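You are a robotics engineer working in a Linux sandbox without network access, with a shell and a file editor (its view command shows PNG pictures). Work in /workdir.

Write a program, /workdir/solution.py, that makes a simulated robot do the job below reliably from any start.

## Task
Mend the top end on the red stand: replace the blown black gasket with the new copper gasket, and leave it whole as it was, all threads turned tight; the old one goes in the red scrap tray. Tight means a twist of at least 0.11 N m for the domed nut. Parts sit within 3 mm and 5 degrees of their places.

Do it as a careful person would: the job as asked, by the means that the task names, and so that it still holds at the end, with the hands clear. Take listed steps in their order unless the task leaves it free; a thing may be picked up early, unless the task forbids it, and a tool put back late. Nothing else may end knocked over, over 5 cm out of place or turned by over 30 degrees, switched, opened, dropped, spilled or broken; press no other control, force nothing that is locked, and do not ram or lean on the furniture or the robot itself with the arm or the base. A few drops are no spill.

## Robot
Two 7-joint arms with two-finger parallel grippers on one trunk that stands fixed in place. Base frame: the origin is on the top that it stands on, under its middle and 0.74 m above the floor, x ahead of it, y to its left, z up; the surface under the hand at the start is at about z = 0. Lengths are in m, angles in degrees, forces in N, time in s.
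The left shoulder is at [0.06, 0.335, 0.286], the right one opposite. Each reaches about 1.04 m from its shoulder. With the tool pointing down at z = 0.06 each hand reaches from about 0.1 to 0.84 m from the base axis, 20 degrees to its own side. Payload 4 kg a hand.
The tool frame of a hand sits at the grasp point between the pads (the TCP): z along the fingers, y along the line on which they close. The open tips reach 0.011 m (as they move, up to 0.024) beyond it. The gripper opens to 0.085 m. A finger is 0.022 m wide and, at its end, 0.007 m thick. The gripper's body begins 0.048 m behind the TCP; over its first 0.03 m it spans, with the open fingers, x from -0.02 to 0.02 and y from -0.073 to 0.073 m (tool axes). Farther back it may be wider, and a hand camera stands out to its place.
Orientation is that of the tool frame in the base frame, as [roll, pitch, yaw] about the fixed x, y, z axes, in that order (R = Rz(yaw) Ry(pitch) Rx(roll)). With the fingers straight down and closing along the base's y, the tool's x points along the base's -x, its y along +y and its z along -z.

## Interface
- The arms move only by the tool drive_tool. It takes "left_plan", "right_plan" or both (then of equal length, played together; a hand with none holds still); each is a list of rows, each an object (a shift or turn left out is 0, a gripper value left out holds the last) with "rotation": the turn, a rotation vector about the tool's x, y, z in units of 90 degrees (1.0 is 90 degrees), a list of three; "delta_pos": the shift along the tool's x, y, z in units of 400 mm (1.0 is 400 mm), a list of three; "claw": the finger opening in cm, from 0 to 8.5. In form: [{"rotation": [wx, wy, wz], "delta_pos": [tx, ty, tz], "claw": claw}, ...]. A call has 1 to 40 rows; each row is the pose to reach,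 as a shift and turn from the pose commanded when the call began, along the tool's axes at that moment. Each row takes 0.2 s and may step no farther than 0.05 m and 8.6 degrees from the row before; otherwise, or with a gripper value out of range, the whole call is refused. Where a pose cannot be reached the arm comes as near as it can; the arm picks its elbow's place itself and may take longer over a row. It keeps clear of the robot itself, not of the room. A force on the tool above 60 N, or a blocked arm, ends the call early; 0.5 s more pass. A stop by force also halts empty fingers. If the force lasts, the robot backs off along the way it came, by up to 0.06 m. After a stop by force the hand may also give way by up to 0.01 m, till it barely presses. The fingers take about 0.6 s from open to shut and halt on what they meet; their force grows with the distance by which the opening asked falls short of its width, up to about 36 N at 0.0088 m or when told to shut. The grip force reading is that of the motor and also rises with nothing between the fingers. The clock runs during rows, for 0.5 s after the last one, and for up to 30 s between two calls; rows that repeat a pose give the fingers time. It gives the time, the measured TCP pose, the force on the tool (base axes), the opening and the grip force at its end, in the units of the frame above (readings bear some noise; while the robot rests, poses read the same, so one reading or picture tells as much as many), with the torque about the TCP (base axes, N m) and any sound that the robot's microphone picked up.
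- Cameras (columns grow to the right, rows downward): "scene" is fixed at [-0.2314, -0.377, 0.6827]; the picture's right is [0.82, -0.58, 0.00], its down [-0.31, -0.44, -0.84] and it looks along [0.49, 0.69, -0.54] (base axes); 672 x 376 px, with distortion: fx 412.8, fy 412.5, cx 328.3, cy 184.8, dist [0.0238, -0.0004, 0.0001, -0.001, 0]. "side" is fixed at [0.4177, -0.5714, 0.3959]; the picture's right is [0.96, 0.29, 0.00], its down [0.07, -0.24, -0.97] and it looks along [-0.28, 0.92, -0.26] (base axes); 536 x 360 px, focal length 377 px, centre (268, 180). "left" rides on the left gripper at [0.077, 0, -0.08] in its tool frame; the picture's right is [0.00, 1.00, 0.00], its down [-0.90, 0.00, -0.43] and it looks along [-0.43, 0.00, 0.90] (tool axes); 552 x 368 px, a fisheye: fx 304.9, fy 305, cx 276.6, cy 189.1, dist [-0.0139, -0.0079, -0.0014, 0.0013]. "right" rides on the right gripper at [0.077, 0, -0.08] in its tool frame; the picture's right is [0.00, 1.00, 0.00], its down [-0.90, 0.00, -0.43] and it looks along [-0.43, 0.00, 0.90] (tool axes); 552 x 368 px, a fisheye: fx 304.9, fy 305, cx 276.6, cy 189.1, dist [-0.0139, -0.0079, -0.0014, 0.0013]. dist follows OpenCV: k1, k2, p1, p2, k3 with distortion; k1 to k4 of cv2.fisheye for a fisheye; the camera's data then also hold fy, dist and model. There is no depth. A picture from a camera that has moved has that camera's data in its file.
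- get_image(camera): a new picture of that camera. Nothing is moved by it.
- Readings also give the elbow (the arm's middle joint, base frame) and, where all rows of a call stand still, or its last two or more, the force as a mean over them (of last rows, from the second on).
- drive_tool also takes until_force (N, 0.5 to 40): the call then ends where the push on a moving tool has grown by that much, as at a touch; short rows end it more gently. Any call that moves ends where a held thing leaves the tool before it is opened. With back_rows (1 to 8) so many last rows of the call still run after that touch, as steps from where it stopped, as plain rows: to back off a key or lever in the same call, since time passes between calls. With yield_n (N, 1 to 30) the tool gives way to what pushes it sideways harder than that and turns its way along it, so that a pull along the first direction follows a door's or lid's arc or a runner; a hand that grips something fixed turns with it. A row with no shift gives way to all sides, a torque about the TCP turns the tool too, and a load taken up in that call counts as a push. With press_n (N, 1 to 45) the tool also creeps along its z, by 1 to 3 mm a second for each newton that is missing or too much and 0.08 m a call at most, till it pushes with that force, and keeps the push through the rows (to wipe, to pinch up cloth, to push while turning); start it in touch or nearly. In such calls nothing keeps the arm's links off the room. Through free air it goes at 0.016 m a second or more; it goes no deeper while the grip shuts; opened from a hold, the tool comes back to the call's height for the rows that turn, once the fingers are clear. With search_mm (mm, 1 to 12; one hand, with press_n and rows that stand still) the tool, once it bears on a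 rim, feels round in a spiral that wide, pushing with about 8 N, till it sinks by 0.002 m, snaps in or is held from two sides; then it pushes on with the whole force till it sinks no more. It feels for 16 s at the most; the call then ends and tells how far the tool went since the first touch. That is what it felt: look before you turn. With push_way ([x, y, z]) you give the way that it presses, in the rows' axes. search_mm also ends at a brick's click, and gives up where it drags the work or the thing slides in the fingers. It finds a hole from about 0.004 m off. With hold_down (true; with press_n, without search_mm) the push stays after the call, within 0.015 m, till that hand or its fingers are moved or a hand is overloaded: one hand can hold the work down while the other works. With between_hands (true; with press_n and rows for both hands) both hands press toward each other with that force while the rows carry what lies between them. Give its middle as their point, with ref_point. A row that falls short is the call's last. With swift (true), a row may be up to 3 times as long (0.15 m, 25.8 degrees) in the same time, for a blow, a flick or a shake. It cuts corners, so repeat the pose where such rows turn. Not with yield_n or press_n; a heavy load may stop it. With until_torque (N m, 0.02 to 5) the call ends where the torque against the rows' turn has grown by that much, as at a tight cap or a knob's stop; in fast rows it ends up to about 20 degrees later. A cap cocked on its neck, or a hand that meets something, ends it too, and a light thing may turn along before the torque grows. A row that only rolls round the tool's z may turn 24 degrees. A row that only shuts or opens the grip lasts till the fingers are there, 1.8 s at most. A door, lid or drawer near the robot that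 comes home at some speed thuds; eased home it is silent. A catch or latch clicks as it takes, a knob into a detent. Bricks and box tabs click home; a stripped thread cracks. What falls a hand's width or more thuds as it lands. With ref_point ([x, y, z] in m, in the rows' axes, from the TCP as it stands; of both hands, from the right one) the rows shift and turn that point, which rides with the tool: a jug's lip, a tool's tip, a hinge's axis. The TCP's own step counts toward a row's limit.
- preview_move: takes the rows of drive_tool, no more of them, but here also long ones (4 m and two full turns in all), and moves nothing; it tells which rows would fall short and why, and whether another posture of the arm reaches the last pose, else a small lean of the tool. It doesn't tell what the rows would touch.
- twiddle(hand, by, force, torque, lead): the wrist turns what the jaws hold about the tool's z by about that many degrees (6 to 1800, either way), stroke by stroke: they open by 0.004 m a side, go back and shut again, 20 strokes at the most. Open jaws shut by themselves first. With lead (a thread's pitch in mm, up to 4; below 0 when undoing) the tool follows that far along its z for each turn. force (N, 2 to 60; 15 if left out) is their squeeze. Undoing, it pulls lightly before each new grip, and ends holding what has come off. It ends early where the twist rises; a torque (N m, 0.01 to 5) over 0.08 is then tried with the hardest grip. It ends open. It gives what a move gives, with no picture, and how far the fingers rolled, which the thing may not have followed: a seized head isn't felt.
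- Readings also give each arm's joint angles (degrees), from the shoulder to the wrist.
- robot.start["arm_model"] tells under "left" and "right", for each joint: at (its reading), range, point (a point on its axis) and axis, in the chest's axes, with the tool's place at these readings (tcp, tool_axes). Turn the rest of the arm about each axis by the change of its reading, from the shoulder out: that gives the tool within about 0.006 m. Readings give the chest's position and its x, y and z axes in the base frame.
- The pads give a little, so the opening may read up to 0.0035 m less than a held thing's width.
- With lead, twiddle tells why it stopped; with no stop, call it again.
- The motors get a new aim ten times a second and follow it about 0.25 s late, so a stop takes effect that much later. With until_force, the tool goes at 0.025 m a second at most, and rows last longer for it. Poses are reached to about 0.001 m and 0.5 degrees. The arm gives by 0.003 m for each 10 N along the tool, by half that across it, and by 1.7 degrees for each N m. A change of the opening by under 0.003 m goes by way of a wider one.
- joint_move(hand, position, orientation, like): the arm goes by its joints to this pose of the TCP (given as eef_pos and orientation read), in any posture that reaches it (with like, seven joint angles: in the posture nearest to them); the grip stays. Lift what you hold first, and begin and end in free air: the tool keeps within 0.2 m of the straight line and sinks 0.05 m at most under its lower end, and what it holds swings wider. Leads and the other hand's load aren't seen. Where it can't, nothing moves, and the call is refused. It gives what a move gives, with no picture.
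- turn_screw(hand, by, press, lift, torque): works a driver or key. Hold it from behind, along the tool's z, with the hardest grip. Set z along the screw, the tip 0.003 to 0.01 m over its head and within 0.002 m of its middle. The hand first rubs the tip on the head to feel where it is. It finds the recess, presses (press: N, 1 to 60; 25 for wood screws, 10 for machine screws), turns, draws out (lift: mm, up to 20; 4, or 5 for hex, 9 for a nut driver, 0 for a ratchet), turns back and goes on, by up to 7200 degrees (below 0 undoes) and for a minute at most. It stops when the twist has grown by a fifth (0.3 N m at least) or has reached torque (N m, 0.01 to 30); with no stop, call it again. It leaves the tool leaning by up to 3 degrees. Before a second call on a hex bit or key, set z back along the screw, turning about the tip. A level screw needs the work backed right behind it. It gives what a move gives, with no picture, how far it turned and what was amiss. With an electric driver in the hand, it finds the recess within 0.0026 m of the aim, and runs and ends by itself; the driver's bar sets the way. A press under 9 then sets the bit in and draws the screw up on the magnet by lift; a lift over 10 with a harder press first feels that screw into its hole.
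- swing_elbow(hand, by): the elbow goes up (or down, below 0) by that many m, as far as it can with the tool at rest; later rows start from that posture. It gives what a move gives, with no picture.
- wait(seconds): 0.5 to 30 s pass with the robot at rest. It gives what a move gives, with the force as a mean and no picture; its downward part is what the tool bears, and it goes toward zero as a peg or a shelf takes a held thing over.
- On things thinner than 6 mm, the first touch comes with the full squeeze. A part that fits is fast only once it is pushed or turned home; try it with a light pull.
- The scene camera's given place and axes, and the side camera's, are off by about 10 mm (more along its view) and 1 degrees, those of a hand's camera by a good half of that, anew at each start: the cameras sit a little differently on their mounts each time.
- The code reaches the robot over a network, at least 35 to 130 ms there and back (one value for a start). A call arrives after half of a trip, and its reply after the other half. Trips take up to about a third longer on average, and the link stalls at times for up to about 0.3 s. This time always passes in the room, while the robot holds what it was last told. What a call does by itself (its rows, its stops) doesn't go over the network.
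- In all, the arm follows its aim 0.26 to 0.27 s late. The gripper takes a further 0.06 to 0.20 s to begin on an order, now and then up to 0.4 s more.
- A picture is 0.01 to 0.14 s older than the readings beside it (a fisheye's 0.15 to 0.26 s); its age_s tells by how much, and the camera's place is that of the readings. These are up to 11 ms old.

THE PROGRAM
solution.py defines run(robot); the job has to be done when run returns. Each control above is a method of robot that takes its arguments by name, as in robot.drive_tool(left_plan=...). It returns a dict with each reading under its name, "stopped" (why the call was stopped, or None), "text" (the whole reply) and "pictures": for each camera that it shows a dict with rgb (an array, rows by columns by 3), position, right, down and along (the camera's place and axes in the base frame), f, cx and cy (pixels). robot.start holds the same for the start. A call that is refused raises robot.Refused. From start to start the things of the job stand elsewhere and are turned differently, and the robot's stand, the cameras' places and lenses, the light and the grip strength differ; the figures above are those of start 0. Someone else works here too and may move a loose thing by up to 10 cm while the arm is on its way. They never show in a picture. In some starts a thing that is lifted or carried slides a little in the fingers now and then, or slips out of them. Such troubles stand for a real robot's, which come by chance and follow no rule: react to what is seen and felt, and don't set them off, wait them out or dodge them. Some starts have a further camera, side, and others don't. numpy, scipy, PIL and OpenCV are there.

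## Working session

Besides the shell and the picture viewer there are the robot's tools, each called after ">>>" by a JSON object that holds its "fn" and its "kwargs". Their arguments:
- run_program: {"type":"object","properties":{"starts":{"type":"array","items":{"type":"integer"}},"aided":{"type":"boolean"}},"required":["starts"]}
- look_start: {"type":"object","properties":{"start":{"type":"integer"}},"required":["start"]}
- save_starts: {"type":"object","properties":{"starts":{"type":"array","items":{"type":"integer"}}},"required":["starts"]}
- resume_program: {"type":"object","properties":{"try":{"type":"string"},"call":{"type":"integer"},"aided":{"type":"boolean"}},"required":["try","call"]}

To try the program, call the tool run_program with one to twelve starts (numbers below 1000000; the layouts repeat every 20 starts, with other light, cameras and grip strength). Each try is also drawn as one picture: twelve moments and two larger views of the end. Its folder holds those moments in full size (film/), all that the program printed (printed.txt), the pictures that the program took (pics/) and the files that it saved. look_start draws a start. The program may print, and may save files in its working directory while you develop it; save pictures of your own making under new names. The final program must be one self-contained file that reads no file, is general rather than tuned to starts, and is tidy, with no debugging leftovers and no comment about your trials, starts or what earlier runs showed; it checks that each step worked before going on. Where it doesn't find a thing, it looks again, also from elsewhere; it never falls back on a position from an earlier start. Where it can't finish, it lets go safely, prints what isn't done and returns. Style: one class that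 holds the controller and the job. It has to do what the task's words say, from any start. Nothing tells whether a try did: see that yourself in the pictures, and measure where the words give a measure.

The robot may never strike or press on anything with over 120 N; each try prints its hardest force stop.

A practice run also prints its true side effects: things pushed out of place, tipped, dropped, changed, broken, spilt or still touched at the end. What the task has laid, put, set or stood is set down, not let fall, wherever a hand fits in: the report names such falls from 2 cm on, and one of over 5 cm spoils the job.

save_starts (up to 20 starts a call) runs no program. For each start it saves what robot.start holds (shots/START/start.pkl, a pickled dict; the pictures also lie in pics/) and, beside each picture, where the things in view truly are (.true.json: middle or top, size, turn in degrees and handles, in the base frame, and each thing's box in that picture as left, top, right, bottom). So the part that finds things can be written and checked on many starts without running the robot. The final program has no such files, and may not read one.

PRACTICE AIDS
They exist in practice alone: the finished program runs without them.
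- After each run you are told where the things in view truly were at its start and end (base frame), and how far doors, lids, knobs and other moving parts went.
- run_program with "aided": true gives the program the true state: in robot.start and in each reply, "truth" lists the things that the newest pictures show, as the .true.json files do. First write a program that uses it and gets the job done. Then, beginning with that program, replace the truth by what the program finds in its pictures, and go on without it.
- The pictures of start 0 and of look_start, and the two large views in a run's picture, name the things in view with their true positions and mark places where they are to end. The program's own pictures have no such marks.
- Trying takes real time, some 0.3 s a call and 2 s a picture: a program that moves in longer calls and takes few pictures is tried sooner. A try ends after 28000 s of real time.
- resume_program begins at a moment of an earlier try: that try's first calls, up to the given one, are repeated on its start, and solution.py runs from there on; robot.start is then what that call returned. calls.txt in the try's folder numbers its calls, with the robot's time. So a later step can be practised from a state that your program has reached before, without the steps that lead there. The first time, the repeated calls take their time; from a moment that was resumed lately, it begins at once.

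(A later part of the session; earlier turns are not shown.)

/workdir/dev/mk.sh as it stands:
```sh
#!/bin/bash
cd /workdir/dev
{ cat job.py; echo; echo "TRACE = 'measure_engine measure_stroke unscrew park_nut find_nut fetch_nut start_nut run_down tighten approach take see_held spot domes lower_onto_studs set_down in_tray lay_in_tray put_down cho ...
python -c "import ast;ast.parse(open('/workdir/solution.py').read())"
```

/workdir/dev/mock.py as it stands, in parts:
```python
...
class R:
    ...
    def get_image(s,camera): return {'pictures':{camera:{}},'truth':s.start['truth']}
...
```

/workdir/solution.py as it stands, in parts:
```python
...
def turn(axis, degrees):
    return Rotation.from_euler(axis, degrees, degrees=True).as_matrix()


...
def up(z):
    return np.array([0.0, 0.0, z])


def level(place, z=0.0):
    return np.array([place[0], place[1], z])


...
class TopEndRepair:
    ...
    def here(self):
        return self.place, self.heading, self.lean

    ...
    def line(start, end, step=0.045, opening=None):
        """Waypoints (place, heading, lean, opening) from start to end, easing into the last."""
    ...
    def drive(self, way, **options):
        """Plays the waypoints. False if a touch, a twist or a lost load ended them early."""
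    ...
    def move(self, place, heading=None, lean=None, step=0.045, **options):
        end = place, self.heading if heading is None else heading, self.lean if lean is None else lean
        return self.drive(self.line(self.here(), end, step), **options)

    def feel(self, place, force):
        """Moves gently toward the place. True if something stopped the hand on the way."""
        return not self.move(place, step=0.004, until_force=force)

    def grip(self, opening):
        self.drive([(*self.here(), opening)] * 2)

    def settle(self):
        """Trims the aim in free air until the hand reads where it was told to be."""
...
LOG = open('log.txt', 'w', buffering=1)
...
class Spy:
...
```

View /workdir/pics/a.png

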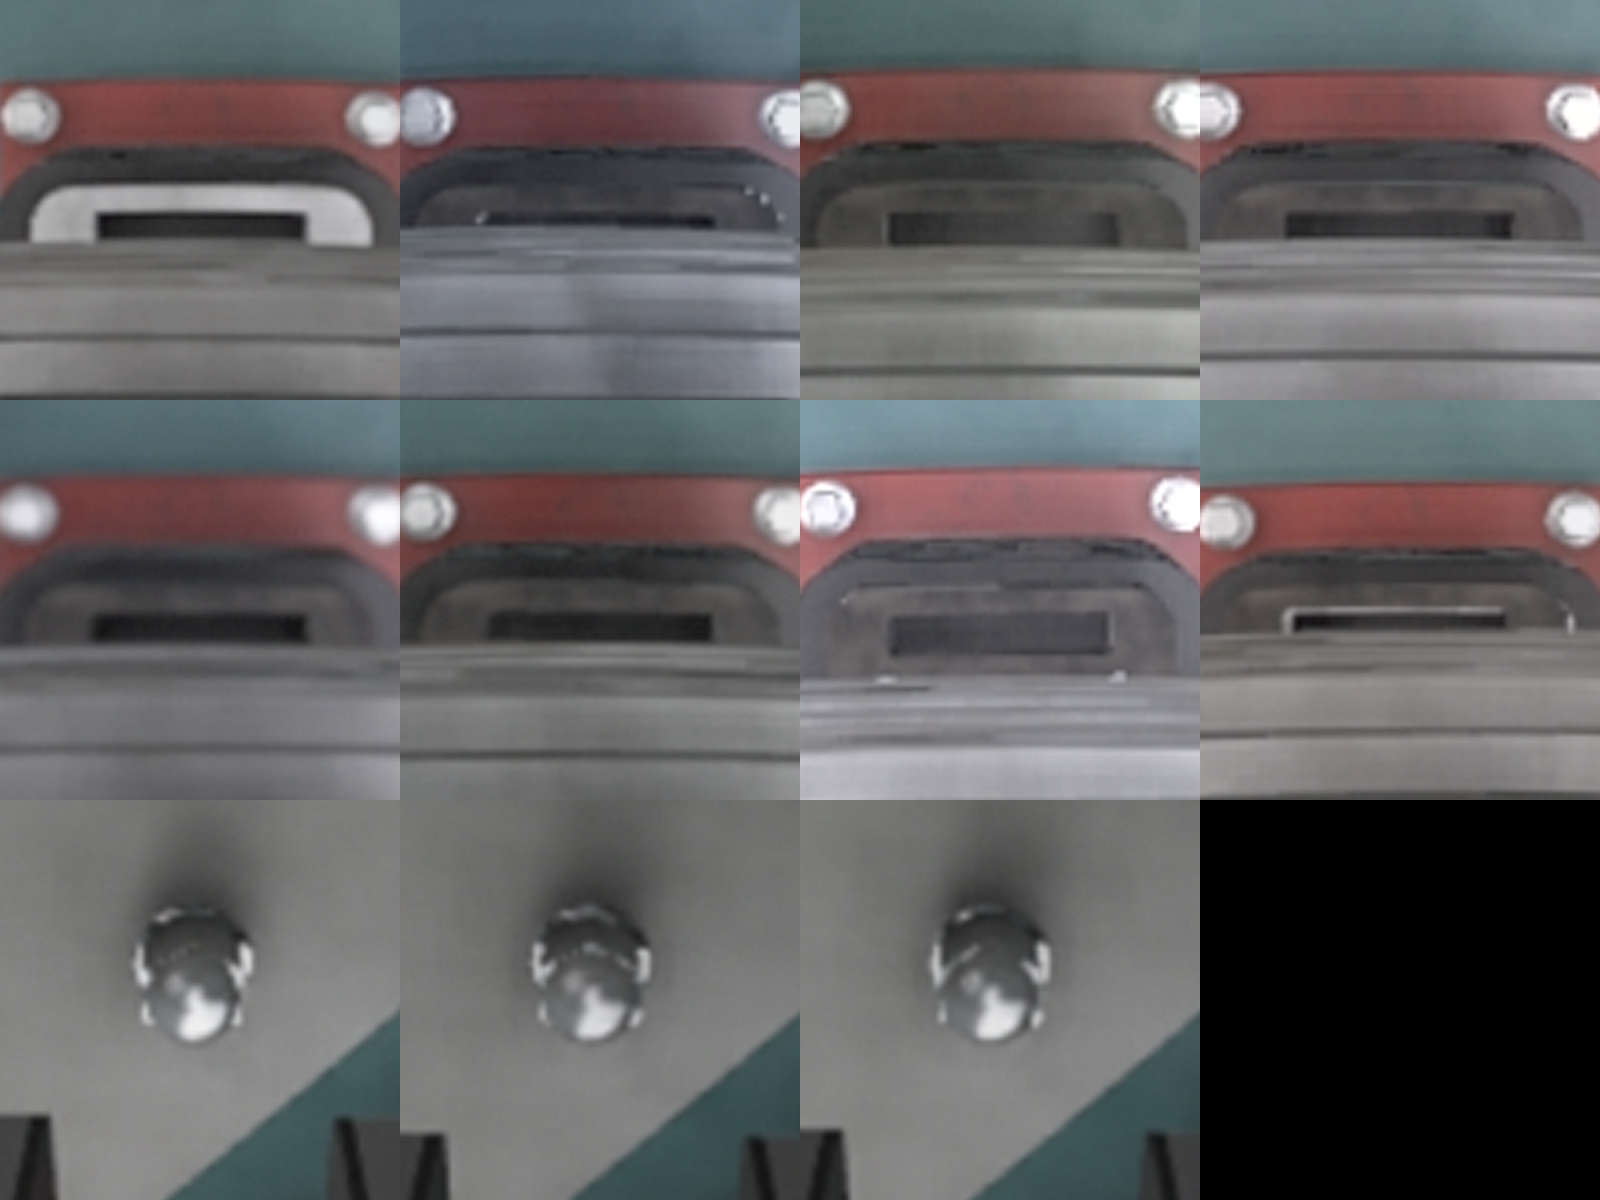

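```bash
cd /workdir/dev; cp /workdir/runs/014_start31/state.pkl st31.pkl; cp /workdir/runs/014_start47/state.pkl st47.pkl; cat > x1.py <<'E'

def run(robot):
    spy = Spy(robot); c = TopEndRepair(spy)
    def T(tag, *names):
        r = spy.get_image(camera='right')
        print('TRUTH', tag, [(x['name'][:8], x.get('centre'), x.get('tilt'), x.get('yaw'), x.get('foot_top_z')) for x in r['truth'] if any(n in x['name'] for n in names)], file=LOG)
        return {x['name']: x for x in r['truth']}
    try:
        if robot.start['right_opening'] > 0.06:
            n = ('black g', 'cylinder h'); p0 = c.place.copy(); c.heading = 90.1; c.lean = 0
            T('grip', *n)
            for dz in (0.012, 0.04, 0.075):
                c.feel(p0 + up(dz), 25); T(f'lift{dz}', *n)
            p = c.place.copy(); h = c.heading
            for name, moves in (('x', [((0.003, 0, 0), 0), ((-0.003, 0, 0), 0)]), ('y', [((0, 0.003, 0), 0), ((0, -0.003, 0), 0)]), ('yaw', [((0, 0, 0), 4), ((0, 0, 0), -4)])):
                for d, a in moves:
                    c.drive([(p + d, h + a, 0, None)] * 2); T(f'wiggle {name}', *n)
                c.drive([(p, h, 0, None)] * 2)
            c.feel(p0 + up(0.105), 15); T('top', *n)
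        else:
            n = ('black g',)
            for k, (press, ask, how) in enumerate(((0.0, 0.0195, 'tab'), (0.0015, 0.0195, 'tab'), (0.003, 0.0195, 'tab'), (0.0015, 0.017, 'tab'), (0.0015, 0.0, 'tab'), (0.0015, 0.068, 'wide'), (0.0015, 0.0, 'wide'))):
                g = T(f'try {press} {ask} {how}', *n)['blown black gasket']; R = turn('z', g['yaw'] + 90); mid = level(g['centre']) + R @ [0, 0.0105, 0]
                at = mid + R @ ((0, -0.062, 0) if how == 'tab' else (0, 0, 0)); op = 0.028 if how == 'tab' else 0.077
                c.drive(c.line(c.here(), (level(at, 0.05), g['yaw'] + 180, 0), opening=op)); c.settle()
                c.feel(level(at, 0.01), 3); c.move(c.place - up(press)); c.grip(ask); T('gripped', *n)
                c.move(c.place + up(0.015), step=0.004); T('lifted', *n)
                c.feel(c.place - up(0.02), 2); c.grip(op); c.move(level(c.place, 0.06))
            for by in (0.3,):
                r = spy.swing_elbow(hand='right', by=by); print(r['text'][:300], file=LOG)
    except Exception:
        print(traceback.format_exc()[-900:])
E
./mk.sh; cat x1.py >> ../solution.py; sed -n '149,150p' ../runs/014_start31/calls.txt;  sed -n '221,222p' ../runs/014_start47/calls.txt
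```

```text
149 520.0 s drive_tool
150 521.7 s drive_tool
221 565.2 s drive_tool
222 565.3 s get_image
```

>>> {"fn": "resume_program", "kwargs": {"try": "014_start31", "call": 149, "aided": true}}

```text
start 31: the program ran to its end; ended at 540 s after 24 calls; force stops 0; side effects: cylinder head is still touched; picture: runs/015_start31/film.png
truly, at the start (base frame, m): new copper gasket middle [0.415, -0.05, 0.021], turned -100.0 degrees; finned cylinder head middle [0.284, 0.158, 0.129], turned -90.0 degrees; camshaft middle [0.285, 0.165, 0.151], turned -90.0 degrees; rocker carrier middle [0.285, 0.155, 0.162], turned -90.0 degrees; domed nut middle [0.261, 0.184, 0.182], turned -90.0 degrees; domed nut middle [0.309, 0.184, 0.182], turned -90.0 degrees; domed nut middle [0.261, 0.126, 0.182], turned -90.0 degrees; domed nut middle [0.309, 0.126, 0.182], turned -90.0 degrees; blown black gasket middle [0.285, 0.145, 0.097], turned -90.0 degrees; scrap tray top [0.272, -0.035, 0.004], turned -90.0 degrees; wooden gasket rest middle [0.418, -0.035, 0.01], turned -100.0 degrees; red scrap tray middle [0.272, -0.035, 0.012], turned -90.0 degrees; top end leaflet middle [0.587, 0.115, 0.133], turned -90.0 degrees; steel parts pan middle [0.415, 0.33, 0.008], turned -90.0 degrees; black starter ratchet middle [0.35, -0.2, 0.005], turned -90.0 degrees; long steel sleeve middle [0.275, -0.205, 0.02], turned -90.0 degrees
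truly, at the end (base frame, m): new copper gasket middle [0.415, -0.05, 0.021], turned -100.0 degrees; finned cylinder head middle [0.283, 0.158, 0.231], turned -89.0 degrees; camshaft middle [0.284, 0.165, 0.253], turned -89.0 degrees; rocker carrier middle [0.285, 0.155, 0.264], turned -89.0 degrees; domed nut middle [0.284, 0.277, 0.009], turned 0.0 degrees; domed nut middle [0.175, 0.215, 0.009], turned 151.0 degrees; domed nut middle [0.174, 0.095, 0.009], turned 90.0 degrees; domed nut middle [0.174, 0.155, 0.009], turned 120.0 degrees; blown black gasket middle [0.285, 0.144, 0.097], turned -90.0 degrees; scrap tray top [0.272, -0.035, 0.004], turned -90.0 degrees; red scrap tray middle [0.272, -0.035, 0.012], turned -90.0 degrees; steel parts pan middle [0.415, 0.33, 0.008], turned -90.0 degrees; wooden gasket rest middle [0.418, -0.035, 0.01], turned -100.0 degrees; top end leaflet middle [0.587, 0.115, 0.133], turned -90.0 degrees; beige shorts middle [0.138, 0.661, 0.028], its own corners (two of the hem, then the upper outer ends) [[0.063, 0.653, 0.001], [0.153, 0.754, 0.002], [0.103, 0.711, 0.023], [0.237, 0.7, 0.001]], the middle of its top edge [0.199, 0.715, 0.017], 20% lying open; long steel sleeve middle [0.275, -0.205, 0.02], turned -90.0 degrees
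```

>>> {"fn": "resume_program", "kwargs": {"try": "014_start47", "call": 221, "aided": true}}

```text
start 47: the program ran to its end; ended at 658 s after 87 calls; force stops 0; side effects: none; picture: runs/016_start47/film.png
truly, at the start (base frame, m): new copper gasket middle [0.412, 0.085, 0.021], turned -90.0 degrees; finned cylinder head middle [0.284, 0.209, 0.129], turned -90.0 degrees; camshaft middle [0.285, 0.215, 0.151], turned -90.0 degrees; rocker carrier middle [0.285, 0.205, 0.162], turned -90.0 degrees; domed nut middle [0.261, 0.234, 0.182], turned -90.0 degrees; domed nut middle [0.309, 0.234, 0.182], turned -90.0 degrees; domed nut middle [0.261, 0.176, 0.182], turned -90.0 degrees; domed nut middle [0.309, 0.176, 0.182], turned -90.0 degrees; blown black gasket middle [0.285, 0.195, 0.097], turned -90.0 degrees; scrap tray top [0.272, 0.015, 0.004], turned -90.0 degrees; steel parts pan middle [0.415, 0.38, 0.008], turned -90.0 degrees
truly, at the end (base frame, m): new copper gasket middle [0.412, 0.085, 0.021], turned -90.0 degrees; finned cylinder head middle [0.133, 0.138, 0.032], turned -90.0 degrees; camshaft middle [0.135, 0.145, 0.054], turned -90.0 degrees; rocker carrier middle [0.135, 0.135, 0.065], turned -90.0 degrees; domed nut middle [0.398, 0.263, 0.009], turned -105.0 degrees; domed nut middle [0.248, 0.329, 0.009], turned 0.0 degrees; domed nut middle [0.453, 0.206, 0.009], turned 121.0 degrees; domed nut middle [0.396, 0.204, 0.009], turned -75.0 degrees; blown black gasket middle [0.249, 0.026, 0.005], turned -90.0 degrees; scrap tray top [0.271, 0.017, 0.004], turned -91.0 degrees; red scrap tray middle [0.271, 0.017, 0.012], turned -91.0 degrees; wooden gasket rest middle [0.412, 0.1, 0.01], turned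 -90.0 degrees; long steel sleeve middle [0.275, -0.155, 0.02], turned -90.0 degrees; black starter ratchet middle [0.35, -0.15, 0.005], turned -90.0 degrees; ramp plate middle [0.45, -0.15, 0.007], turned -90.0 degrees; finned sheave middle [0.29, -0.26, 0.013], turned -90.0 degrees
```

```bash
cd /workdir; grep -v PIC runs/015_start31/log.txt | sed -E 's/ +J\[.*//; s/, /,/g; s/\(.finned c.,//; s/,\[[0-9.,-]+\]\)/)/g' | cut -c1-150; grep -v "PIC\|settle" runs/016_start47/log.txt | sed -E 's/ +J\[.*//; s/, /,/g; s/STOP.*/STOP/; s/ M\[[^]]*\]//' | grep -v "n2 .*g0\.[0-9] *$\| n[0-9]* \[.*,\(5\|6\|4\)[0-9]\.[0-9]\] h" | cut -c1-130
```

```text
TRUTH grip [[0.284,0.159,0.129],0,-90.0),('blown bl',[0.285,0.145,0.097],0,-90.0)]
#2 521.9 feel n5 [284.2,155.9,165.9] h90.2 F[0.5,0.1,-10.6] M[-0.04,-0.03,0.05] o65.2 g22.8 {'until_force': 25}
TRUTH lift0.012 [[0.283,0.158,0.138],0,-90.0),('blown bl',[0.285,0.144,0.097],0,-90.0)]
#4 524.3 feel n8 [284.5,156.7,197.6] h90.2 F[0.8,-1.2,-10.2] M[-0.02,0.01,-0.01] o65.2 g22.7 {'until_force': 25}
TRUTH lift0.04 [[0.284,0.159,0.169],0,-90.0),('blown bl',[0.285,0.144,0.097],0,-90.0)]
#6 527.1 feel n10 [284.2,156.5,231.9] h90.2 F[0.3,0.0,-10.6] M[-0.05,-0.01,-0.01] o65.2 g22.2 {'until_force': 25}
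TRUTH lift0.075 [[0.283,0.159,0.204],0,-90.0),('blown bl',[0.285,0.144,0.097],0,-90.0)]
#8 528.3  n2 [286.4,156.1,231.9] h90.3 F[-2.2,0.9,-10.5] M[-0.01,0.11,-0.03] o65.2 g22.9
TRUTH wiggle x [[0.285,0.158,0.204],0,-90.0),('blown bl',[0.285,0.144,0.097],0,-90.0)]
#10 529.6  n2 [283.4,155.7,232.1] h90.2 F[2.7,-0.2,-10.3] M[-0.04,-0.18,0.08] o65.2 g23.2
TRUTH wiggle x [[0.283,0.158,0.204],1,-90.0),('blown bl',[0.285,0.144,0.097],0,-90.0)]
#12 530.8  n2 [284.5,156.2,231.8] h90.2 F[0.4,-1.2,-10.8] M[-0.03,0.0,0.03] o65.2 g23.3
#13 531.9  n2 [284.1,159.4,231.7] h90.2 F[0.3,0.2,-9.7] M[-0.02,-0.02,-0.04] o65.2 g23.2
TRUTH wiggle y [[0.283,0.161,0.203],4,-90.0),('blown bl',[0.285,0.144,0.097],0,-90.0)]
#15 533.1  n2 [284.4,154.1,232.5] h90.2 F[0.9,1.7,-10.3] M[0.09,-0.06,0.02] o65.2 g23.1
TRUTH wiggle y [[0.283,0.157,0.204],2,-90.0),('blown bl',[0.285,0.144,0.097],0,-90.0)]
#17 534.3  n2 [284.3,156.3,232.2] h90.2 F[0.1,0.5,-10.0] M[-0.05,-0.02,0.02] o65.2 g23.2
#18 535.3  n2 [285.1,156.5,232.9] h93.4 F[0.5,0.6,-7.8] M[0.02,-0.08,-0.45] o65.2 g23.2
TRUTH wiggle yaw [[0.284,0.159,0.203],0,-88.0),('blown bl',[0.285,0.144,0.097],0,-90.0)]
#20 536.5  n2 [284.7,156.8,232.0] h87.4 F[1.8,2.3,-9.1] M[0.09,-0.06,0.47] o65.2 g22.1
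TRUTH wiggle yaw [[0.284,0.159,0.201],0,-92.0),('blown bl',[0.285,0.144,0.097],0,-90.0)]
#22 537.7  n2 [284.7,156.7,232.3] h90.1 F[0.6,-0.2,-10.1] M[0.03,-0.03,-0.06] o65.2 g22.7
#23 540.2 feel n9 [284.3,156.2,261.6] h90.2 F[-0.3,0.1,-10.7] M[-0.01,0.0,0.02] o65.2 g22.6 {'until_force': 15}
TRUTH top [[0.283,0.158,0.231],0,-89.0),('blown bl',[0.285,0.144,0.097],0,-90.0)]
TRUTH try 0.0 0.0195 tab [('blown bl',[0.269,0.023,0.005],0,-90.0,[0.004,0.006])]
#5 570.5 feel n11 [267.9,-27.9,27.7] h89.7 F[-0.7,0.2,1.9] o27.5 g0.1 {'until_force': 3} STOP
#6 571.3  n1 [268.0,-27.7,27.7] h89.7 F[-0.5,-0.8,1.0] o27.5 g0.1
TRUTH gripped [('blown bl',[0.268,0.024,0.005],0,-90.0,[0.004,0.006])]
TRUTH lifted [('blown bl',[0.268,0.024,0.005],0,-90.0,[0.004,0.006])]
#11 580.4 feel n6 [269.0,-27.6,29.3] h89.7 F[0.2,-0.4,0.2] o19.3 g0.0 {'until_force': 2} STOP
TRUTH try 0.0015 0.0195 tab [('blown bl',[0.268,0.024,0.005],0,-90.0,[0.004,0.006])]
#18 587.8 feel n11 [267.5,-28.2,27.7] h90.2 F[-0.4,-0.6,1.5] o27.7 g0.5 {'until_force': 3} STOP
#19 588.5  n1 [268.2,-27.3,27.7] h90.3 F[0.0,-1.2,5.9] o28.0 g1.0
#20 589.9 grip n2 [268.4,-26.5,29.1] h90.3 F[-0.5,-0.9,8.5] o18.2 g1.3
TRUTH gripped [('blown bl',[0.269,0.025,0.005],0,-91.0,[0.004,0.006])]
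TRUTH lifted [('blown bl',[0.269,0.025,0.005],0,-91.0,[0.004,0.006])]
#24 593.1 feel n6 [269.1,-27.6,29.2] h90.3 F[0.3,-0.3,1.1] o19.5 g0.1 {'until_force': 2} STOP
TRUTH try 0.003 0.0195 tab [('blown bl',[0.269,0.025,0.005],0,-91.0,[0.004,0.006])]
#31 600.9 feel n11 [267.8,-25.5,27.7] h89.0 F[0.5,-0.7,0.3] o27.5 g0.6 {'until_force': 3} STOP
#33 603.0 grip n2 [267.8,-24.8,28.4] h89.0 F[0.0,-0.5,7.1] o19.7 g1.5
TRUTH gripped [('blown bl',[0.268,0.025,0.005],0,-91.0,[0.004,0.006])]
#35 604.6  n5 [268.0,-25.2,39.1] h89.0 F[-0.4,0.3,0.5] o19.4 g0.0
TRUTH lifted [('blown bl',[0.268,0.025,0.005],0,-91.0,[0.004,0.006])]
#37 606.1 feel n6 [267.0,-25.1,29.5] h89.0 F[-0.6,-0.9,1.7] o19.4 g0.0 {'until_force': 2} STOP
TRUTH try 0.0015 0.017 tab [('blown bl',[0.268,0.025,0.005],0,-90.0,[0.004,0.006])]
#42 612.4 feel n11 [267.1,-26.0,27.6] h90.0 F[0.5,-1.1,0.7] o27.4 g0.2 {'until_force': 3} STOP
#43 613.1  n1 [267.5,-26.2,27.5] h90.0 F[-1.2,1.4,3.4] o28.2 g0.6
#44 614.5 grip n2 [267.9,-26.2,28.9] h89.9 F[-0.2,0.0,8.4] o17.6 g1.8
TRUTH gripped [('blown bl',[0.268,0.025,0.005],0,-91.0,[0.004,0.006])]
TRUTH lifted [('blown bl',[0.268,0.025,0.005],0,-91.0,[0.004,0.006])]
#48 617.7 feel n6 [268.6,-27.2,29.8] h90.0 F[0.5,0.3,1.4] o16.7 g0.6 {'until_force': 2} STOP
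TRUTH try 0.0015 0.0 tab [('blown bl',[0.268,0.025,0.005],0,-91.0,[0.004,0.006])]
#55 625.2 feel n11 [267.3,-25.8,27.5] h88.7 F[0.3,0.2,0.5] o27.8 g0.1 {'until_force': 3} STOP
#56 626.0  n1 [266.8,-26.3,27.5] h88.7 F[0.5,-0.5,3.2] o27.8 g0.0
#57 627.4 grip n2 [266.9,-25.5,29.2] h88.8 F[0.8,0.8,6.4] o0.0 g18.8
TRUTH gripped [('blown bl',[0.268,0.026,0.005],0,-91.0,[0.004,0.006])]
#59 628.6  n5 [265.9,-27.1,31.1] h88.8 F[0.5,-0.3,0.5] o0.0 g23.0  STOP
TRUTH lifted [('blown bl',[0.267,0.025,0.005],0,-91.0,[0.004,0.006])]
#61 629.7 feel n6 [267.0,-27.2,29.4] h88.8 F[-0.1,-0.1,0.4] o0.0 g19.1 {'until_force': 2} STOP
TRUTH try 0.0015 0.068 wide [('blown bl',[0.268,0.025,0.005],0,-91.0,[0.004,0.006])]
#67 637.2 feel n11 [267.3,35.6,17.7] h89.3 F[1.0,-0.5,1.2] o77.5 g0.5 {'until_force': 3} STOP
#68 638.0  n1 [267.7,35.6,17.6] h89.3 F[-0.8,-0.9,2.9] o77.5 g0.1
#69 639.4 grip n2 [267.7,36.0,21.3] h89.3 F[-0.8,-0.8,11.2] o69.6 g4.2
TRUTH gripped [('blown bl',[0.268,0.026,0.005],0,-91.0,[0.004,0.006])]
#71 640.7  n5 [268.0,34.2,24.0] h89.3 F[-0.1,0.3,-0.4] o67.5 g0.0  STOP
TRUTH lifted [('blown bl',[0.268,0.025,0.005],0,-91.0,[0.004,0.006])]
#73 641.8 feel n6 [267.9,34.4,22.4] h89.3 F[-0.4,1.0,1.1] o67.5 g0.3 {'until_force': 2} STOP
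TRUTH try 0.0015 0.0 wide [('blown bl',[0.267,0.025,0.005],0,-91.0,[0.004,0.006])]
#78 648.1 feel n11 [267.3,35.8,17.7] h88.8 F[0.6,0.0,1.9] o77.6 g0.5 {'until_force': 3} STOP
#79 648.8  n1 [267.1,35.5,17.6] h88.8 F[1.3,0.4,2.6] o78.2 g1.4
#80 650.9 grip n2 [272.5,37.6,29.5] h88.9 F[0.3,-1.0,4.3] o0.0 g18.9  STOP
TRUTH gripped [('blown bl',[0.249,0.025,0.005],0,-90.0,[0.004,0.006])]
#82 652.0  n5 [271.9,37.6,31.6] h88.9 F[-0.3,0.0,-0.3] o0.0 g23.3  STOP
TRUTH lifted [('blown bl',[0.249,0.025,0.005],0,-90.0,[0.004,0.006])]
#84 653.1 feel n6 [272.1,38.0,29.5] h88.9 F[-0.6,0.4,0.8] o0.0 g18.4 {'until_force': 2} STOP
t: 657.8
left_eef_pos: [0.0822,0.6619,0.4354]
left_orientation: [-179.0,-1.9,-133.3]
left_contact_force: [-0.2,0.1,0.4]
left_moment: [0.0,0.01,-0.03]
left_opening: 0.0854
left_grasp_force: 0.0
left_joint angles: [26.5,-10.2,101.1,80.1,10.2,99.9,-150.6]
left_elbow: [0.0055,0.3719,0.69
```

```bash
cd /workdir; ls; ls dev; cat dev/mk.sh; wc -l dev/job.py; sed -n 1,420p dev/job.py
```

```text
dev
layouts.txt
pics
runs
shots
solution.py
start0
E12.pkl
M12.pkl
S.pkl
base.py
base2.py
base3.py
e1.py
e2.py
e3.py
e4.py
e5.py
e6.py
e7.py
e8.py
e9.py
eye.py
geo.py
job.py
lg.sh
m0.npy
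m1.npy
mk.sh
mock.py
mock2.py
models.py
q1.py
q10.py
q11.py
q12.py
q13.py
q2.py
q3.py
q4.py
q5.py
q6.py
q7.py
q8.py
q9.py
st31.pkl
st47.pkl
t0.py
t1.py
t2.py
t3.py
t4.py
tail.py
tools.py
v1.py
x1.py
#!/bin/bash
cd /workdir/dev
{ cat job.py; echo; echo "TRACE = 'measure_engine measure_stroke unscrew park_nut find_nut fetch_nut start_nut run_down tighten approach take see_held spot domes lower_onto_studs set_down in_tray lay_in_tray put_down choose_spot $*'.split()"; cat tail.py; } > ../solution.py
python -c "import ast;ast.parse(open('/workdir/solution.py').read())"
1070 dev/job.py
"""Changes the head gasket of the top end on the red stand, with the right hand and its camera.

The four domed nuts come off and are stood on the bench. The head is lifted by its valve springs,
with camshaft and rocker carrier riding on it. The gaskets are changed by their tabs, and all goes
back in reverse. Parts are found by drawing their outlines onto the edges in the pictures.

A pose is (place, axes). The hand is told by place, heading (where its camera points, in degrees
and not wrapped, so that it also tells the wrist's winding) and lean (back from the camera's side).
"""
import itertools
import re

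import cv2
import numpy as np
from scipy import ndimage
from scipy.optimize import least_squares
from scipy.spatial.transform import Rotation


def turn(axis, degrees):
    return Rotation.from_euler(axis, degrees, degrees=True).as_matrix()


def wrap(angle, period=360):
    return (angle + period / 2) % period - period / 2


def bearing(vector):
    return np.degrees(np.arctan2(vector[1], vector[0]))


def up(z):
    return np.array([0.0, 0.0, z])


def level(place, z=0.0):
    return np.array([place[0], place[1], z])


def apart(one, other):
    """Distance as seen from above."""
    return np.linalg.norm((one - other)[..., :2], axis=-1)


def raised(pose, z):
    return pose[0] + up(z), pose[1]


def tilt(pose):
    return np.degrees(np.arccos(min(pose[1][2, 2], 1.0)))


def tool_axes(heading, lean=0.0):
    return turn('z', heading) @ np.diag([1.0, -1.0, -1.0]) @ turn('y', lean)


def tip_reach(opening):
    """How far the fingertips stand out beyond the TCP."""
    return np.sqrt(0.058 ** 2 - (max(opening - 0.012, 0) / 2) ** 2) - 0.0339


# Outlines are rows of (point, tangent) in mm, about the middle of the four studs,
# with the gasket's tab toward -y and z up from the part's foot.

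def edge(x0, y0, x1, y1, z):
    length = np.hypot(x1 - x0, y1 - y0)
    count = max(int(length / 1.5), 2)
    u = (np.arange(count) + 0.5) / count
    return np.c_[x0 + (x1 - x0) * u, y0 + (y1 - y0) * u,
                 np.tile([z, (x1 - x0) / length, (y1 - y0) / length, 0], (count, 1))]


def arc(x, y, radius, z, first=0, last=360):
    count = max(int(np.radians(last - first) * radius / 1.2), 3)
    a = np.radians(first + (last - first) * (np.arange(count) + 0.5) / count)
    return np.c_[x + radius * np.cos(a), y + radius * np.sin(a), np.full(count, z),
                 -np.sin(a), np.cos(a), np.zeros(count)]


def mirrored(*lines):
    return np.vstack(lines + tuple(line * [-1, 1, 1, 1, -1, 1] for line in lines))


def plate(x, y0, y1, r, z, gap=0):
    """A rectangle with round corners, left open for `gap` to each side of the middle of its low end."""
    return mirrored(edge(gap, y0, x - r, y0, z), arc(x - r, y0 + r, r, z, 270, 360),
                    edge(x, y0 + r, x, y1 - r, z), arc(x - r, y1 - r, r, z, 0, 90), edge(x - r, y1, 0, y1, z))


def part(name, lines, solids, floors, swatch=((0, 0, 0),), tint=lambda red, blue: True):
    """A part's edges, the boxes that it fills, the heights it may stand at, and where it shows which colour."""
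    rows = np.vstack(lines)
    return {'name': name, 'points': rows[:, :3] / 1000, 'tangents': rows[:, 3:], 'floors': floors,
            'solids': np.reshape(solids, (-1, 2, 3)) / 1000, 'swatch': np.array(swatch) / 1000, 'tint': tint}


STUDS = [(24, -29), (-24, 29), (24, 29), (-24, -29)]
TAB_LINES = mirrored(edge(11, -69, 11, -42, 2), edge(0, -72.6, 8, -72.6, 2))
GASKET_LINES = [plate(36, -40, 52, 9, 2, gap=12), TAB_LINES, plate(22.5, 38, 46.6, 1, 2), arc(0, 0, 19.9, 2),
                *(arc(x, y, 4.8, 2) for x, y in STUDS)]
GASKET_SOLIDS = [[(-36, -40, 0), (36, 52, 1)], [(-11, -73, 0), (11, -40, 1)]]
GASKET_SWATCH = [(30, 14, 2), (-30, 14, 2), (30, -16, 2), (0, 31, 2), (-12, -31, 2)]
HEAD_LINES = np.vstack([
    plate(45.9, -50, 57, 14, 36.5), plate(11.7, -7, 7, 1, 86.5),
    mirrored(edge(0, 47, 22.7, 47, 40), edge(22.7, 39, 22.7, 47, 40), edge(0, 38, 26, 38, 76),
             edge(0, -38, 26, -38, 76), edge(32.8, 15, 32.8, 31, 76), edge(32.8, -31, 32.8, -15, 76),
             arc(33, 0, 13.7, 76, 95, 150), arc(33, 0, 13.7, 76, 210, 265))])
HEAD_SOLIDS = np.array([[(-44, -48, 0), (44, 55, 33)], [(-31, -37, 33), (31, 37, 75)], [(-11, -6.5, 75), (11, 6.5, 86)],
                        [(-28, -4, 75), (28, 4, 82)], [(-19, 39, 33), (19, 45, 73)]])
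CYLINDER_SOLIDS = [[(-45, -49, 12), (45, 56, 94)], *([(x - 4.5, y - 4.5, 99), (x + 4.5, y + 4.5, 185)] for x, y in STUDS)]

ENGINE = part('top end', [HEAD_LINES + [0, 0, 97, 0, 0, 0], TAB_LINES + [0, 0, 96, 0, 0, 0], plate(58, -66, 74, 1, 8),
                          *(arc(x, y, 7, 8) for x in (-48, 48) for y in (-56, 64))],
              [*HEAD_SOLIDS + [0, 0, 97], *CYLINDER_SOLIDS, *([(x - 9, y - 9, 174), (x + 9, y + 9, 191)] for x, y in STUDS)], [0])
HEAD = part('head', [HEAD_LINES, *(arc(x, y, 5, 76) for x, y in STUDS)], HEAD_SOLIDS, [0])
OLD_GASKET = part('old gasket', GASKET_LINES, GASKET_SOLIDS, [0.002, 0.02], GASKET_SWATCH,
                  lambda red, blue: blue > 0.82 and red < 1.3)
NEW_GASKET = part('new gasket', GASKET_LINES + [arc(0, 0, 23, 2)], GASKET_SOLIDS, [0.02, 0.002], GASKET_SWATCH,
                  lambda red, blue: blue < 0.82 and red > 1.05)
TRAY = part('scrap tray', [plate(62.3, -84.6, 84.6, 9, 23)], [], [0],
            [(x, y, 4) for x in (-50, 50) for y in (-60, 0, 60)], lambda red, blue: red > 1.8)

# Heights over the bench, and the sizes that the fingers meet (m).
GASKET_SEAT, HEAD_SEAT, NUT_SEAT, THREAD_START, STUD_TOP, TRAY_FLOOR = 0.096, 0.097, 0.173, 0.181, 0.185, 0.004
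TRAVEL_HEIGHT, WRIST_RANGE = 0.24, 152
PITCH = 0.00125
NUT_WIDTH, NUT_GRIP, NUT_OPEN = 0.014, 0.0275, 0.023
HEAD_WIDTH, HEAD_GRIP, HEAD_OPEN = 0.065, np.array([0, 0.002, 0.0595]), 0.078
TAB_WIDTH, TAB_GRIP, TAB_OPEN = 0.0215, np.array([0, -0.065, 0.001]), 0.036
TORQUE_AIM, TORQUE_ENOUGH = 0.2, 0.135
ATTEMPTS = 5

# The robot's own footprint, and the room that things need as discs (ahead, aside, radius) about the TCP.
RIGHT_BASE, LEFT_BASE = np.array([0.06, -0.33, 0]), np.array([0.06, 0.33, 0])
WRIST_ROOM = [(0, 0, 0.05), (0.08, -0.033, 0.025), (0.08, 0, 0.025), (0.08, 0.033, 0.025)]
NUT_ROOM = {'ground': [(0, 0, 0.016), (0, -0.015, 0.014), (0, 0.015, 0.014)],
            'air': WRIST_ROOM + [(0, -0.04, 0.024), (0, 0.04, 0.024)], 'height': NUT_GRIP, 'radius': 0.016}
HEAD_ROOM = {'ground': [(x, y, 0.023) for x in (-0.03, 0, 0.033) for y in (-0.024, 0, 0.024)],
             'air': WRIST_ROOM + [(0, -0.052, 0.022), (0, 0.052, 0.022)], 'height': HEAD_GRIP[2], 'radius': 0.062}
CELL = 0.003


class TopEndRepair:
    def __init__(self, robot):
        self.robot = robot
        self.reading = robot.start
        self.adopt_measured_pose()
        self.mount = np.zeros(6)    # how far the hand camera sits off its given place and axes
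        self.poses = {}             # where each part was last known to be
        self.held = None            # the part in the hand, with its pose in the tool's frame
        self.engine = self.gasket_seat = self.bench = None
        self.taken = {}             # places on the bench that are in use, as (middle, radius)
        self.nuts = []

    # ---------------------------------------------------------------- moving

    def tool(self):
        return (np.array(self.reading['right_eef_pos']),
                Rotation.from_euler('xyz', self.reading['right_orientation'], degrees=True).as_matrix())

    def opening(self):
        return self.reading['right_opening']

    def holds(self, width):
        return abs(self.opening() - width) < 0.003

    def adopt_measured_pose(self):
        self.aim = self.place, axes = self.tool()
        wound = self.reading['right_joint angles'][6] + bearing(self.place - RIGHT_BASE)
        self.heading = wound + wrap(bearing(axes[:, 1]) + 90 - wound)
        self.lean = round(np.degrees(np.arcsin(axes[2, 0])) / 3) * 3

    def here(self):
        return self.place, self.heading, self.lean

    @staticmethod
    def line(start, end, step=0.045, opening=None):
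        """Waypoints (place, heading, lean, opening) from start to end, easing into the last."""
        length = np.linalg.norm(end[0] - start[0])
        most = 23.5 if start[2] == end[2] == 0 and length < 0.004 else 8.3
        count = int(np.ceil(max(length / step, np.hypot(end[1] - start[1], end[2] - start[2]) / most, 1e-6)))
        shares = [i / count for i in range(1, count)]
        shares += [1 - rest / length for rest in (0.012, 0.004, 0.001) if rest < 0.6 * length / count] + [1]
        return [(*(a + (b - a) * share for a, b in zip(start, end)), opening) for share in shares]

    def rows(self, way):
        rows, turning = [], np.zeros(3)
        for place, heading, lean, opening in way:
            short = Rotation.from_matrix(self.aim[1].T @ tool_axes(heading, lean)).as_rotvec(degrees=True)
            long = short * (1 - 360 / max(np.linalg.norm(short), 1e-9))
            turning = min(short, long, key=lambda other: np.linalg.norm(other - turning))
            rows.append({'delta_pos': (self.aim[1].T @ (place - self.aim[0]) / 0.4).tolist(),
                         'rotation': (turning / 90).tolist()})
            if opening is not None:
                rows[-1]['claw'] = 100 * opening
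        return rows

    def drive(self, way, **options):
        """Plays the waypoints. False if a touch, a twist or a lost load ended them early."""
        for first in range(0, len(way), 40):
            start, rows = self.place, way[first:first + 40]
            self.reading = self.robot.drive_tool(right_plan=self.rows(rows), **options)
            self.place, self.heading, self.lean, _ = rows[-1]
            self.aim = self.place, tool_axes(self.heading, self.lean)
            stopped = self.reading['stopped']
            if stopped and 'until_force' in options and 'measured' not in stopped:
                along = (self.place - start) / np.linalg.norm(self.place - start)
                self.place = start + along * ((self.tool()[0] - start) @ along)
                self.aim = self.place, self.aim[1]
            elif stopped or 'press_n' in options:
                self.adopt_measured_pose()
            if stopped and not options and 'left the tool' not in stopped:
                raise RuntimeError(stopped)
            if stopped:
                return False
        return True

    def move(self, place, heading=None, lean=None, step=0.045, **options):
        end = place, self.heading if heading is None else heading, self.lean if lean is None else lean
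        return self.drive(self.line(self.here(), end, step), **options)

    def feel(self, place, force):
        """Moves gently toward the place. True if something stopped the hand on the way."""
        return not self.move(place, step=0.004, until_force=force)

    def grip(self, opening):
        self.drive([(*self.here(), opening)] * 2)

    def settle(self):
        """Trims the aim in free air until the hand reads where it was told to be."""
        for _ in range(2):
            place, axes = self.tool()
            shift, twist = place - self.place, Rotation.from_matrix(axes @ self.aim[1].T).as_rotvec()
            if np.linalg.norm(shift) > 0.008:
                raise RuntimeError('the arm fell short of its aim')
            if np.abs(shift).max() < 0.0006 and np.linalg.norm(twist) < 0.007:
                return
            self.aim = self.aim[0] + 0.7 * shift, Rotation.from_rotvec(0.7 * twist).as_matrix() @ self.aim[1]
            self.drive([(*self.here(), None)])

    def reach(self, way):
        """How many of the waypoints the arm can reach, one after the other."""
        short = self.robot.preview_move(right_plan=self.rows(way)).get('right hand would fall short')
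        return int(re.search(r'\d+', short).group()) - 1 if short else len(way)

    def route(self, place, heading, lean):
        """The corners of a way to the pose: straight up, across above everything, and straight down.

        Where turning on the way would meet the left arm, the hand turns farther out. None if there is no way."""
        there = place, heading, lean
        if apart(place, self.place) < 0.008 and abs(heading - self.heading) + abs(lean - self.lean) < 8:
            return [self.here(), there] if self.reach([(*there, None)]) else None
        height = max(TRAVEL_HEIGHT + (0.022 if self.held and self.held[0] is HEAD else 0), place[2])
        start = level(self.place, max(height, self.place[2])), self.heading, self.lean
        end = level(place, height), heading, lean
        away = level(self.place + place) / 2 - LEFT_BASE
        hub = LEFT_BASE + away * max(0.24 / np.linalg.norm(away), 1) + up(height)
        facing = bearing(hub - RIGHT_BASE)
        turning = [(hub, np.clip(pose[1], facing - WRIST_RANGE, facing + WRIST_RANGE), pose[2]) for pose in (start, end)]
        for corners in ([self.here(), start, end, there], [self.here(), start, *turning, end, there]):
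            way = [(*(a + (b - a) * share for a, b in zip(one, other)), None)
                   for one, other in zip(corners, corners[1:]) for share in np.arange(1, 7) / 6]
            if self.reach(way) == len(way):
                return corners
        return None

    def travel(self, place, heading, lean=0, opening=None, exact=True):
        """False if the load was lost on the way."""
        corners = self.route(place, heading, lean)
        if not corners:
            raise RuntimeError('there is no way for the arm')
        way = [(*self.here(), None)]
        for start, end in zip(corners, corners[1:]):
            rising = end[0][2] > start[0][2] and end is not corners[-1]
            way += self.line(start, end, 0.025 if self.held else 0.045, None if rising else opening)
        if not self.drive(way):
            return False
        if exact:
            self.settle()
        return True

    def first_reachable(self, hand_poses):
        """The first (place, heading, lean) that the arm can travel to, with its heading wound to suit the wrist."""
        for place, heading, lean in hand_poses:
            facing = bearing(place - RIGHT_BASE)
            hand = place, facing + wrap(heading - facing), lean
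            if self.route(*hand):
                return hand
        return None

    def hand_for(self, pose):
        """The hand's place, heading and lean that bring the held part to the pose."""
        _, offset, relative = self.held
        axes = pose[1] @ relative.T
        heading = self.heading + wrap(bearing(axes[:, 1]) + 90 - self.heading)
        lean = np.degrees(np.arcsin(axes[2, 0]))
        return pose[0] - tool_axes(heading, lean) @ offset, heading, lean

    def held_pose(self):
        (place, axes), (_, offset, relative) = self.tool(), self.held
        return place + axes @ offset, axes @ relative

    def note_held(self, model, pose):
        place, axes = self.tool()
        self.held = model, (pose[0] - place) @ axes, axes.T @ pose[1]

    def release(self):
        if self.held:
            self.poses[self.held[0]['name']], self.held = self.held_pose(), None
        self.grip(min(max(self.opening() + 0.014, 0.026), 0.08))

    def put_down(self):
        """Lowers whatever is in the fingers until it rests, lets go and lifts the hand clear."""
        if self.opening() > 0.003 and self.reading['right_grasp_force'] > 5:
            self.feel(level(self.place, 0.015), 8 if self.opening() > 0.04 else 3)
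        self.release()
        self.move(self.place + up(0.05))

    def stow_left_arm(self, shoulder):
        """Folds the left arm out to its side, its shoulder turned by the given angle."""
        angles = [shoulder, -10, shoulder + 75, 80, 10, 100, -150]
        model = self.robot.start['arm_model']['left']
        place, axes = np.array(model['tcp']), np.array(model['tool_axes']).T
        for angle, at, point, axis in reversed(list(zip(angles, model['at'], model['point'], model['axis']))):
            rotation = Rotation.from_rotvec(np.array(axis) * (angle - at), degrees=True).as_matrix()
            place, axes = point + rotation @ (place - point), rotation @ axes
        self.reading = self.robot.joint_move(
            hand='left', position=(place + self.robot.start['chest position']).tolist(),
            orientation=Rotation.from_matrix(axes).as_euler('xyz', degrees=True).tolist(), like=angles)

    # ---------------------------------------------------------------- seeing

    def look(self):
        picture = self.robot.get_image(camera='right')['pictures']['right']
        image = cv2.GaussianBlur(np.asarray(picture['rgb'], np.float32), (0, 0), 0.6)
        half, tip = self.opening() / 2 - 0.0015, tip_reach(self.opening()) + 0.002
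        finger = np.array([[(-0.013, half, -0.03), (0.013, half + 0.018, tip)],
                           [(-0.019, half, -0.07), (0.019, half + 0.05, tip - 0.04)]])
        screens = {'fingers': (self.tool(), np.vstack([finger, finger * [1, -1, 1]]))}
        if self.engine:
            screens[ENGINE['name']] = self.engine, np.array(CYLINDER_SOLIDS) / 1000
        if self.held:
            screens[self.held[0]['name']] = self.held_pose(), self.held[0]['solids']
        axes = np.array([picture['right'], picture['down'], picture['along']], float).T
        return {'image': image / max(np.median(image.max(2)), 1), 'position': np.array(picture['position'], float),
                'axes': Rotation.from_matrix(axes).as_matrix(), 'focal': np.array([picture['f'], picture['fy']]),
                'centre': np.array([picture['cx'], picture['cy']]), 'dist': list(picture['dist']), 'screens': screens}

    def look_from(self, hand_poses):
        """A picture from the first of the poses that the arm can reach; None if it reaches none."""
        hand = self.first_reachable(hand_poses)
        if hand:
            self.travel(*hand, opening=None if self.held else 0.085, exact=False)
        return hand and self.look()

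    def look_around(self, place):
        """Yields pictures of the place from above, each from another side or from higher up."""
        heading = self.heading
        for height, side in itertools.product((0.3, 0.4), (0, 180, 90, -90)):
            aside = (0, 0.45 * height, 0) if self.held else (0.03, 0, 0)
            view = self.look_from([(level(place, height) + turn('z', heading + side) @ aside, heading + side, 0)])
            if view:
                yield view

    def camera(self, view, mount=None):
        mount = self.mount if mount is None else mount
        return view['position'] + view['axes'] @ mount[:3], view['axes'] @ Rotation.from_rotvec(mount[3:]).as_matrix()

    def project(self, view, points, mount=None):
        place, axes = self.camera(view, mount)
        local = (points - place) @ axes
        radial = np.maximum(np.hypot(local[..., 0], local[..., 1]), 1e-9)
        angle = np.arctan2(radial, local[..., 2])
        bent = angle * np.polyval([*view['dist'][::-1], 1], np.minimum(angle, 1.4) ** 2)
        return local[..., :2] * (bent / radial)[..., None] * view['focal'] + view['centre']

    def visible(self, view, points, **screens):
        """Which points lie in the picture with no box between them and the camera."""
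        pixels = self.project(view, points)
        seen = (pixels > 4).all(-1) & (pixels < np.array(view['image'].shape[1::-1]) - 5).all(-1)
        for (place, axes), boxes in {**view['screens'], **screens}.values():
            local = (points - place) @ axes
            way = (self.camera(view)[0] - place) @ axes - local + 1e-9
            for low, high in boxes:
                cuts = (low - local) / way, (high - local) / way
                enter, leave = np.minimum(*cuts).max(-1), np.maximum(*cuts).min(-1)
                seen &= (enter > leave) | (leave < 0.005) | (enter > 1)
        return seen

    @staticmethod
    def sample(view, pixels):
        x, y = np.moveaxis(pixels.astype(np.float32), -1, 0)
        return cv2.remap(view['image'], x, y, cv2.INTER_CUBIC, borderMode=cv2.BORDER_REPLICATE)

    def from_above(self, view, middle, grid, **screens):
        """The picture laid onto the level plane through `middle` (rows along y), and where it is valid."""
        points = middle + np.stack(np.broadcast_arrays(grid, grid[:, None], 0), axis=-1)
        return self.sample(view, self.project(view, points)), self.visible(view, points, **screens)

    def outline(self, view, model, pose):
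        """Which of the model's points show, their pixels, and the directions across its edges there."""
        points = pose[0] + model['points'] @ pose[1].T
        seen = self.visible(view, points, **{model['name']: (pose, model['solids'])})
        pixels = self.project(view, points[seen])
        along = self.project(view, points[seen] + 1e-4 * model['tangents'][seen] @ pose[1].T) - pixels
        return seen, pixels, along[:, ::-1] * [1, -1] / np.linalg.norm(along, axis=1)[:, None]

    def agreement(self, view, model, pose):
        """From 0 to 1: how well the picture shows this part, in its own colour, at this pose."""
        seen, pixels, normals = self.outline(view, model, pose)
        if seen.mean() < 0.2:
            return 0.0
        swatch = pose[0] + model['swatch'] @ pose[1].T
        swatch = swatch[self.visible(view, swatch, **{model['name']: (pose, [])})]
        if len(swatch):
            red, green, blue = np.median(self.sample(view, self.project(view, swatch)[None])[0], axis=0) + 1e-3
            if not model['tint'](red / green, blue / green):
                return 0.0
        across, along = (((self.sample(view, (pixels + way)[None]) - self.sample(view, (pixels - way)[None])) ** 2).sum(2)
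                         for way in (normals, normals[:, ::-1] * [1, -1]))
```

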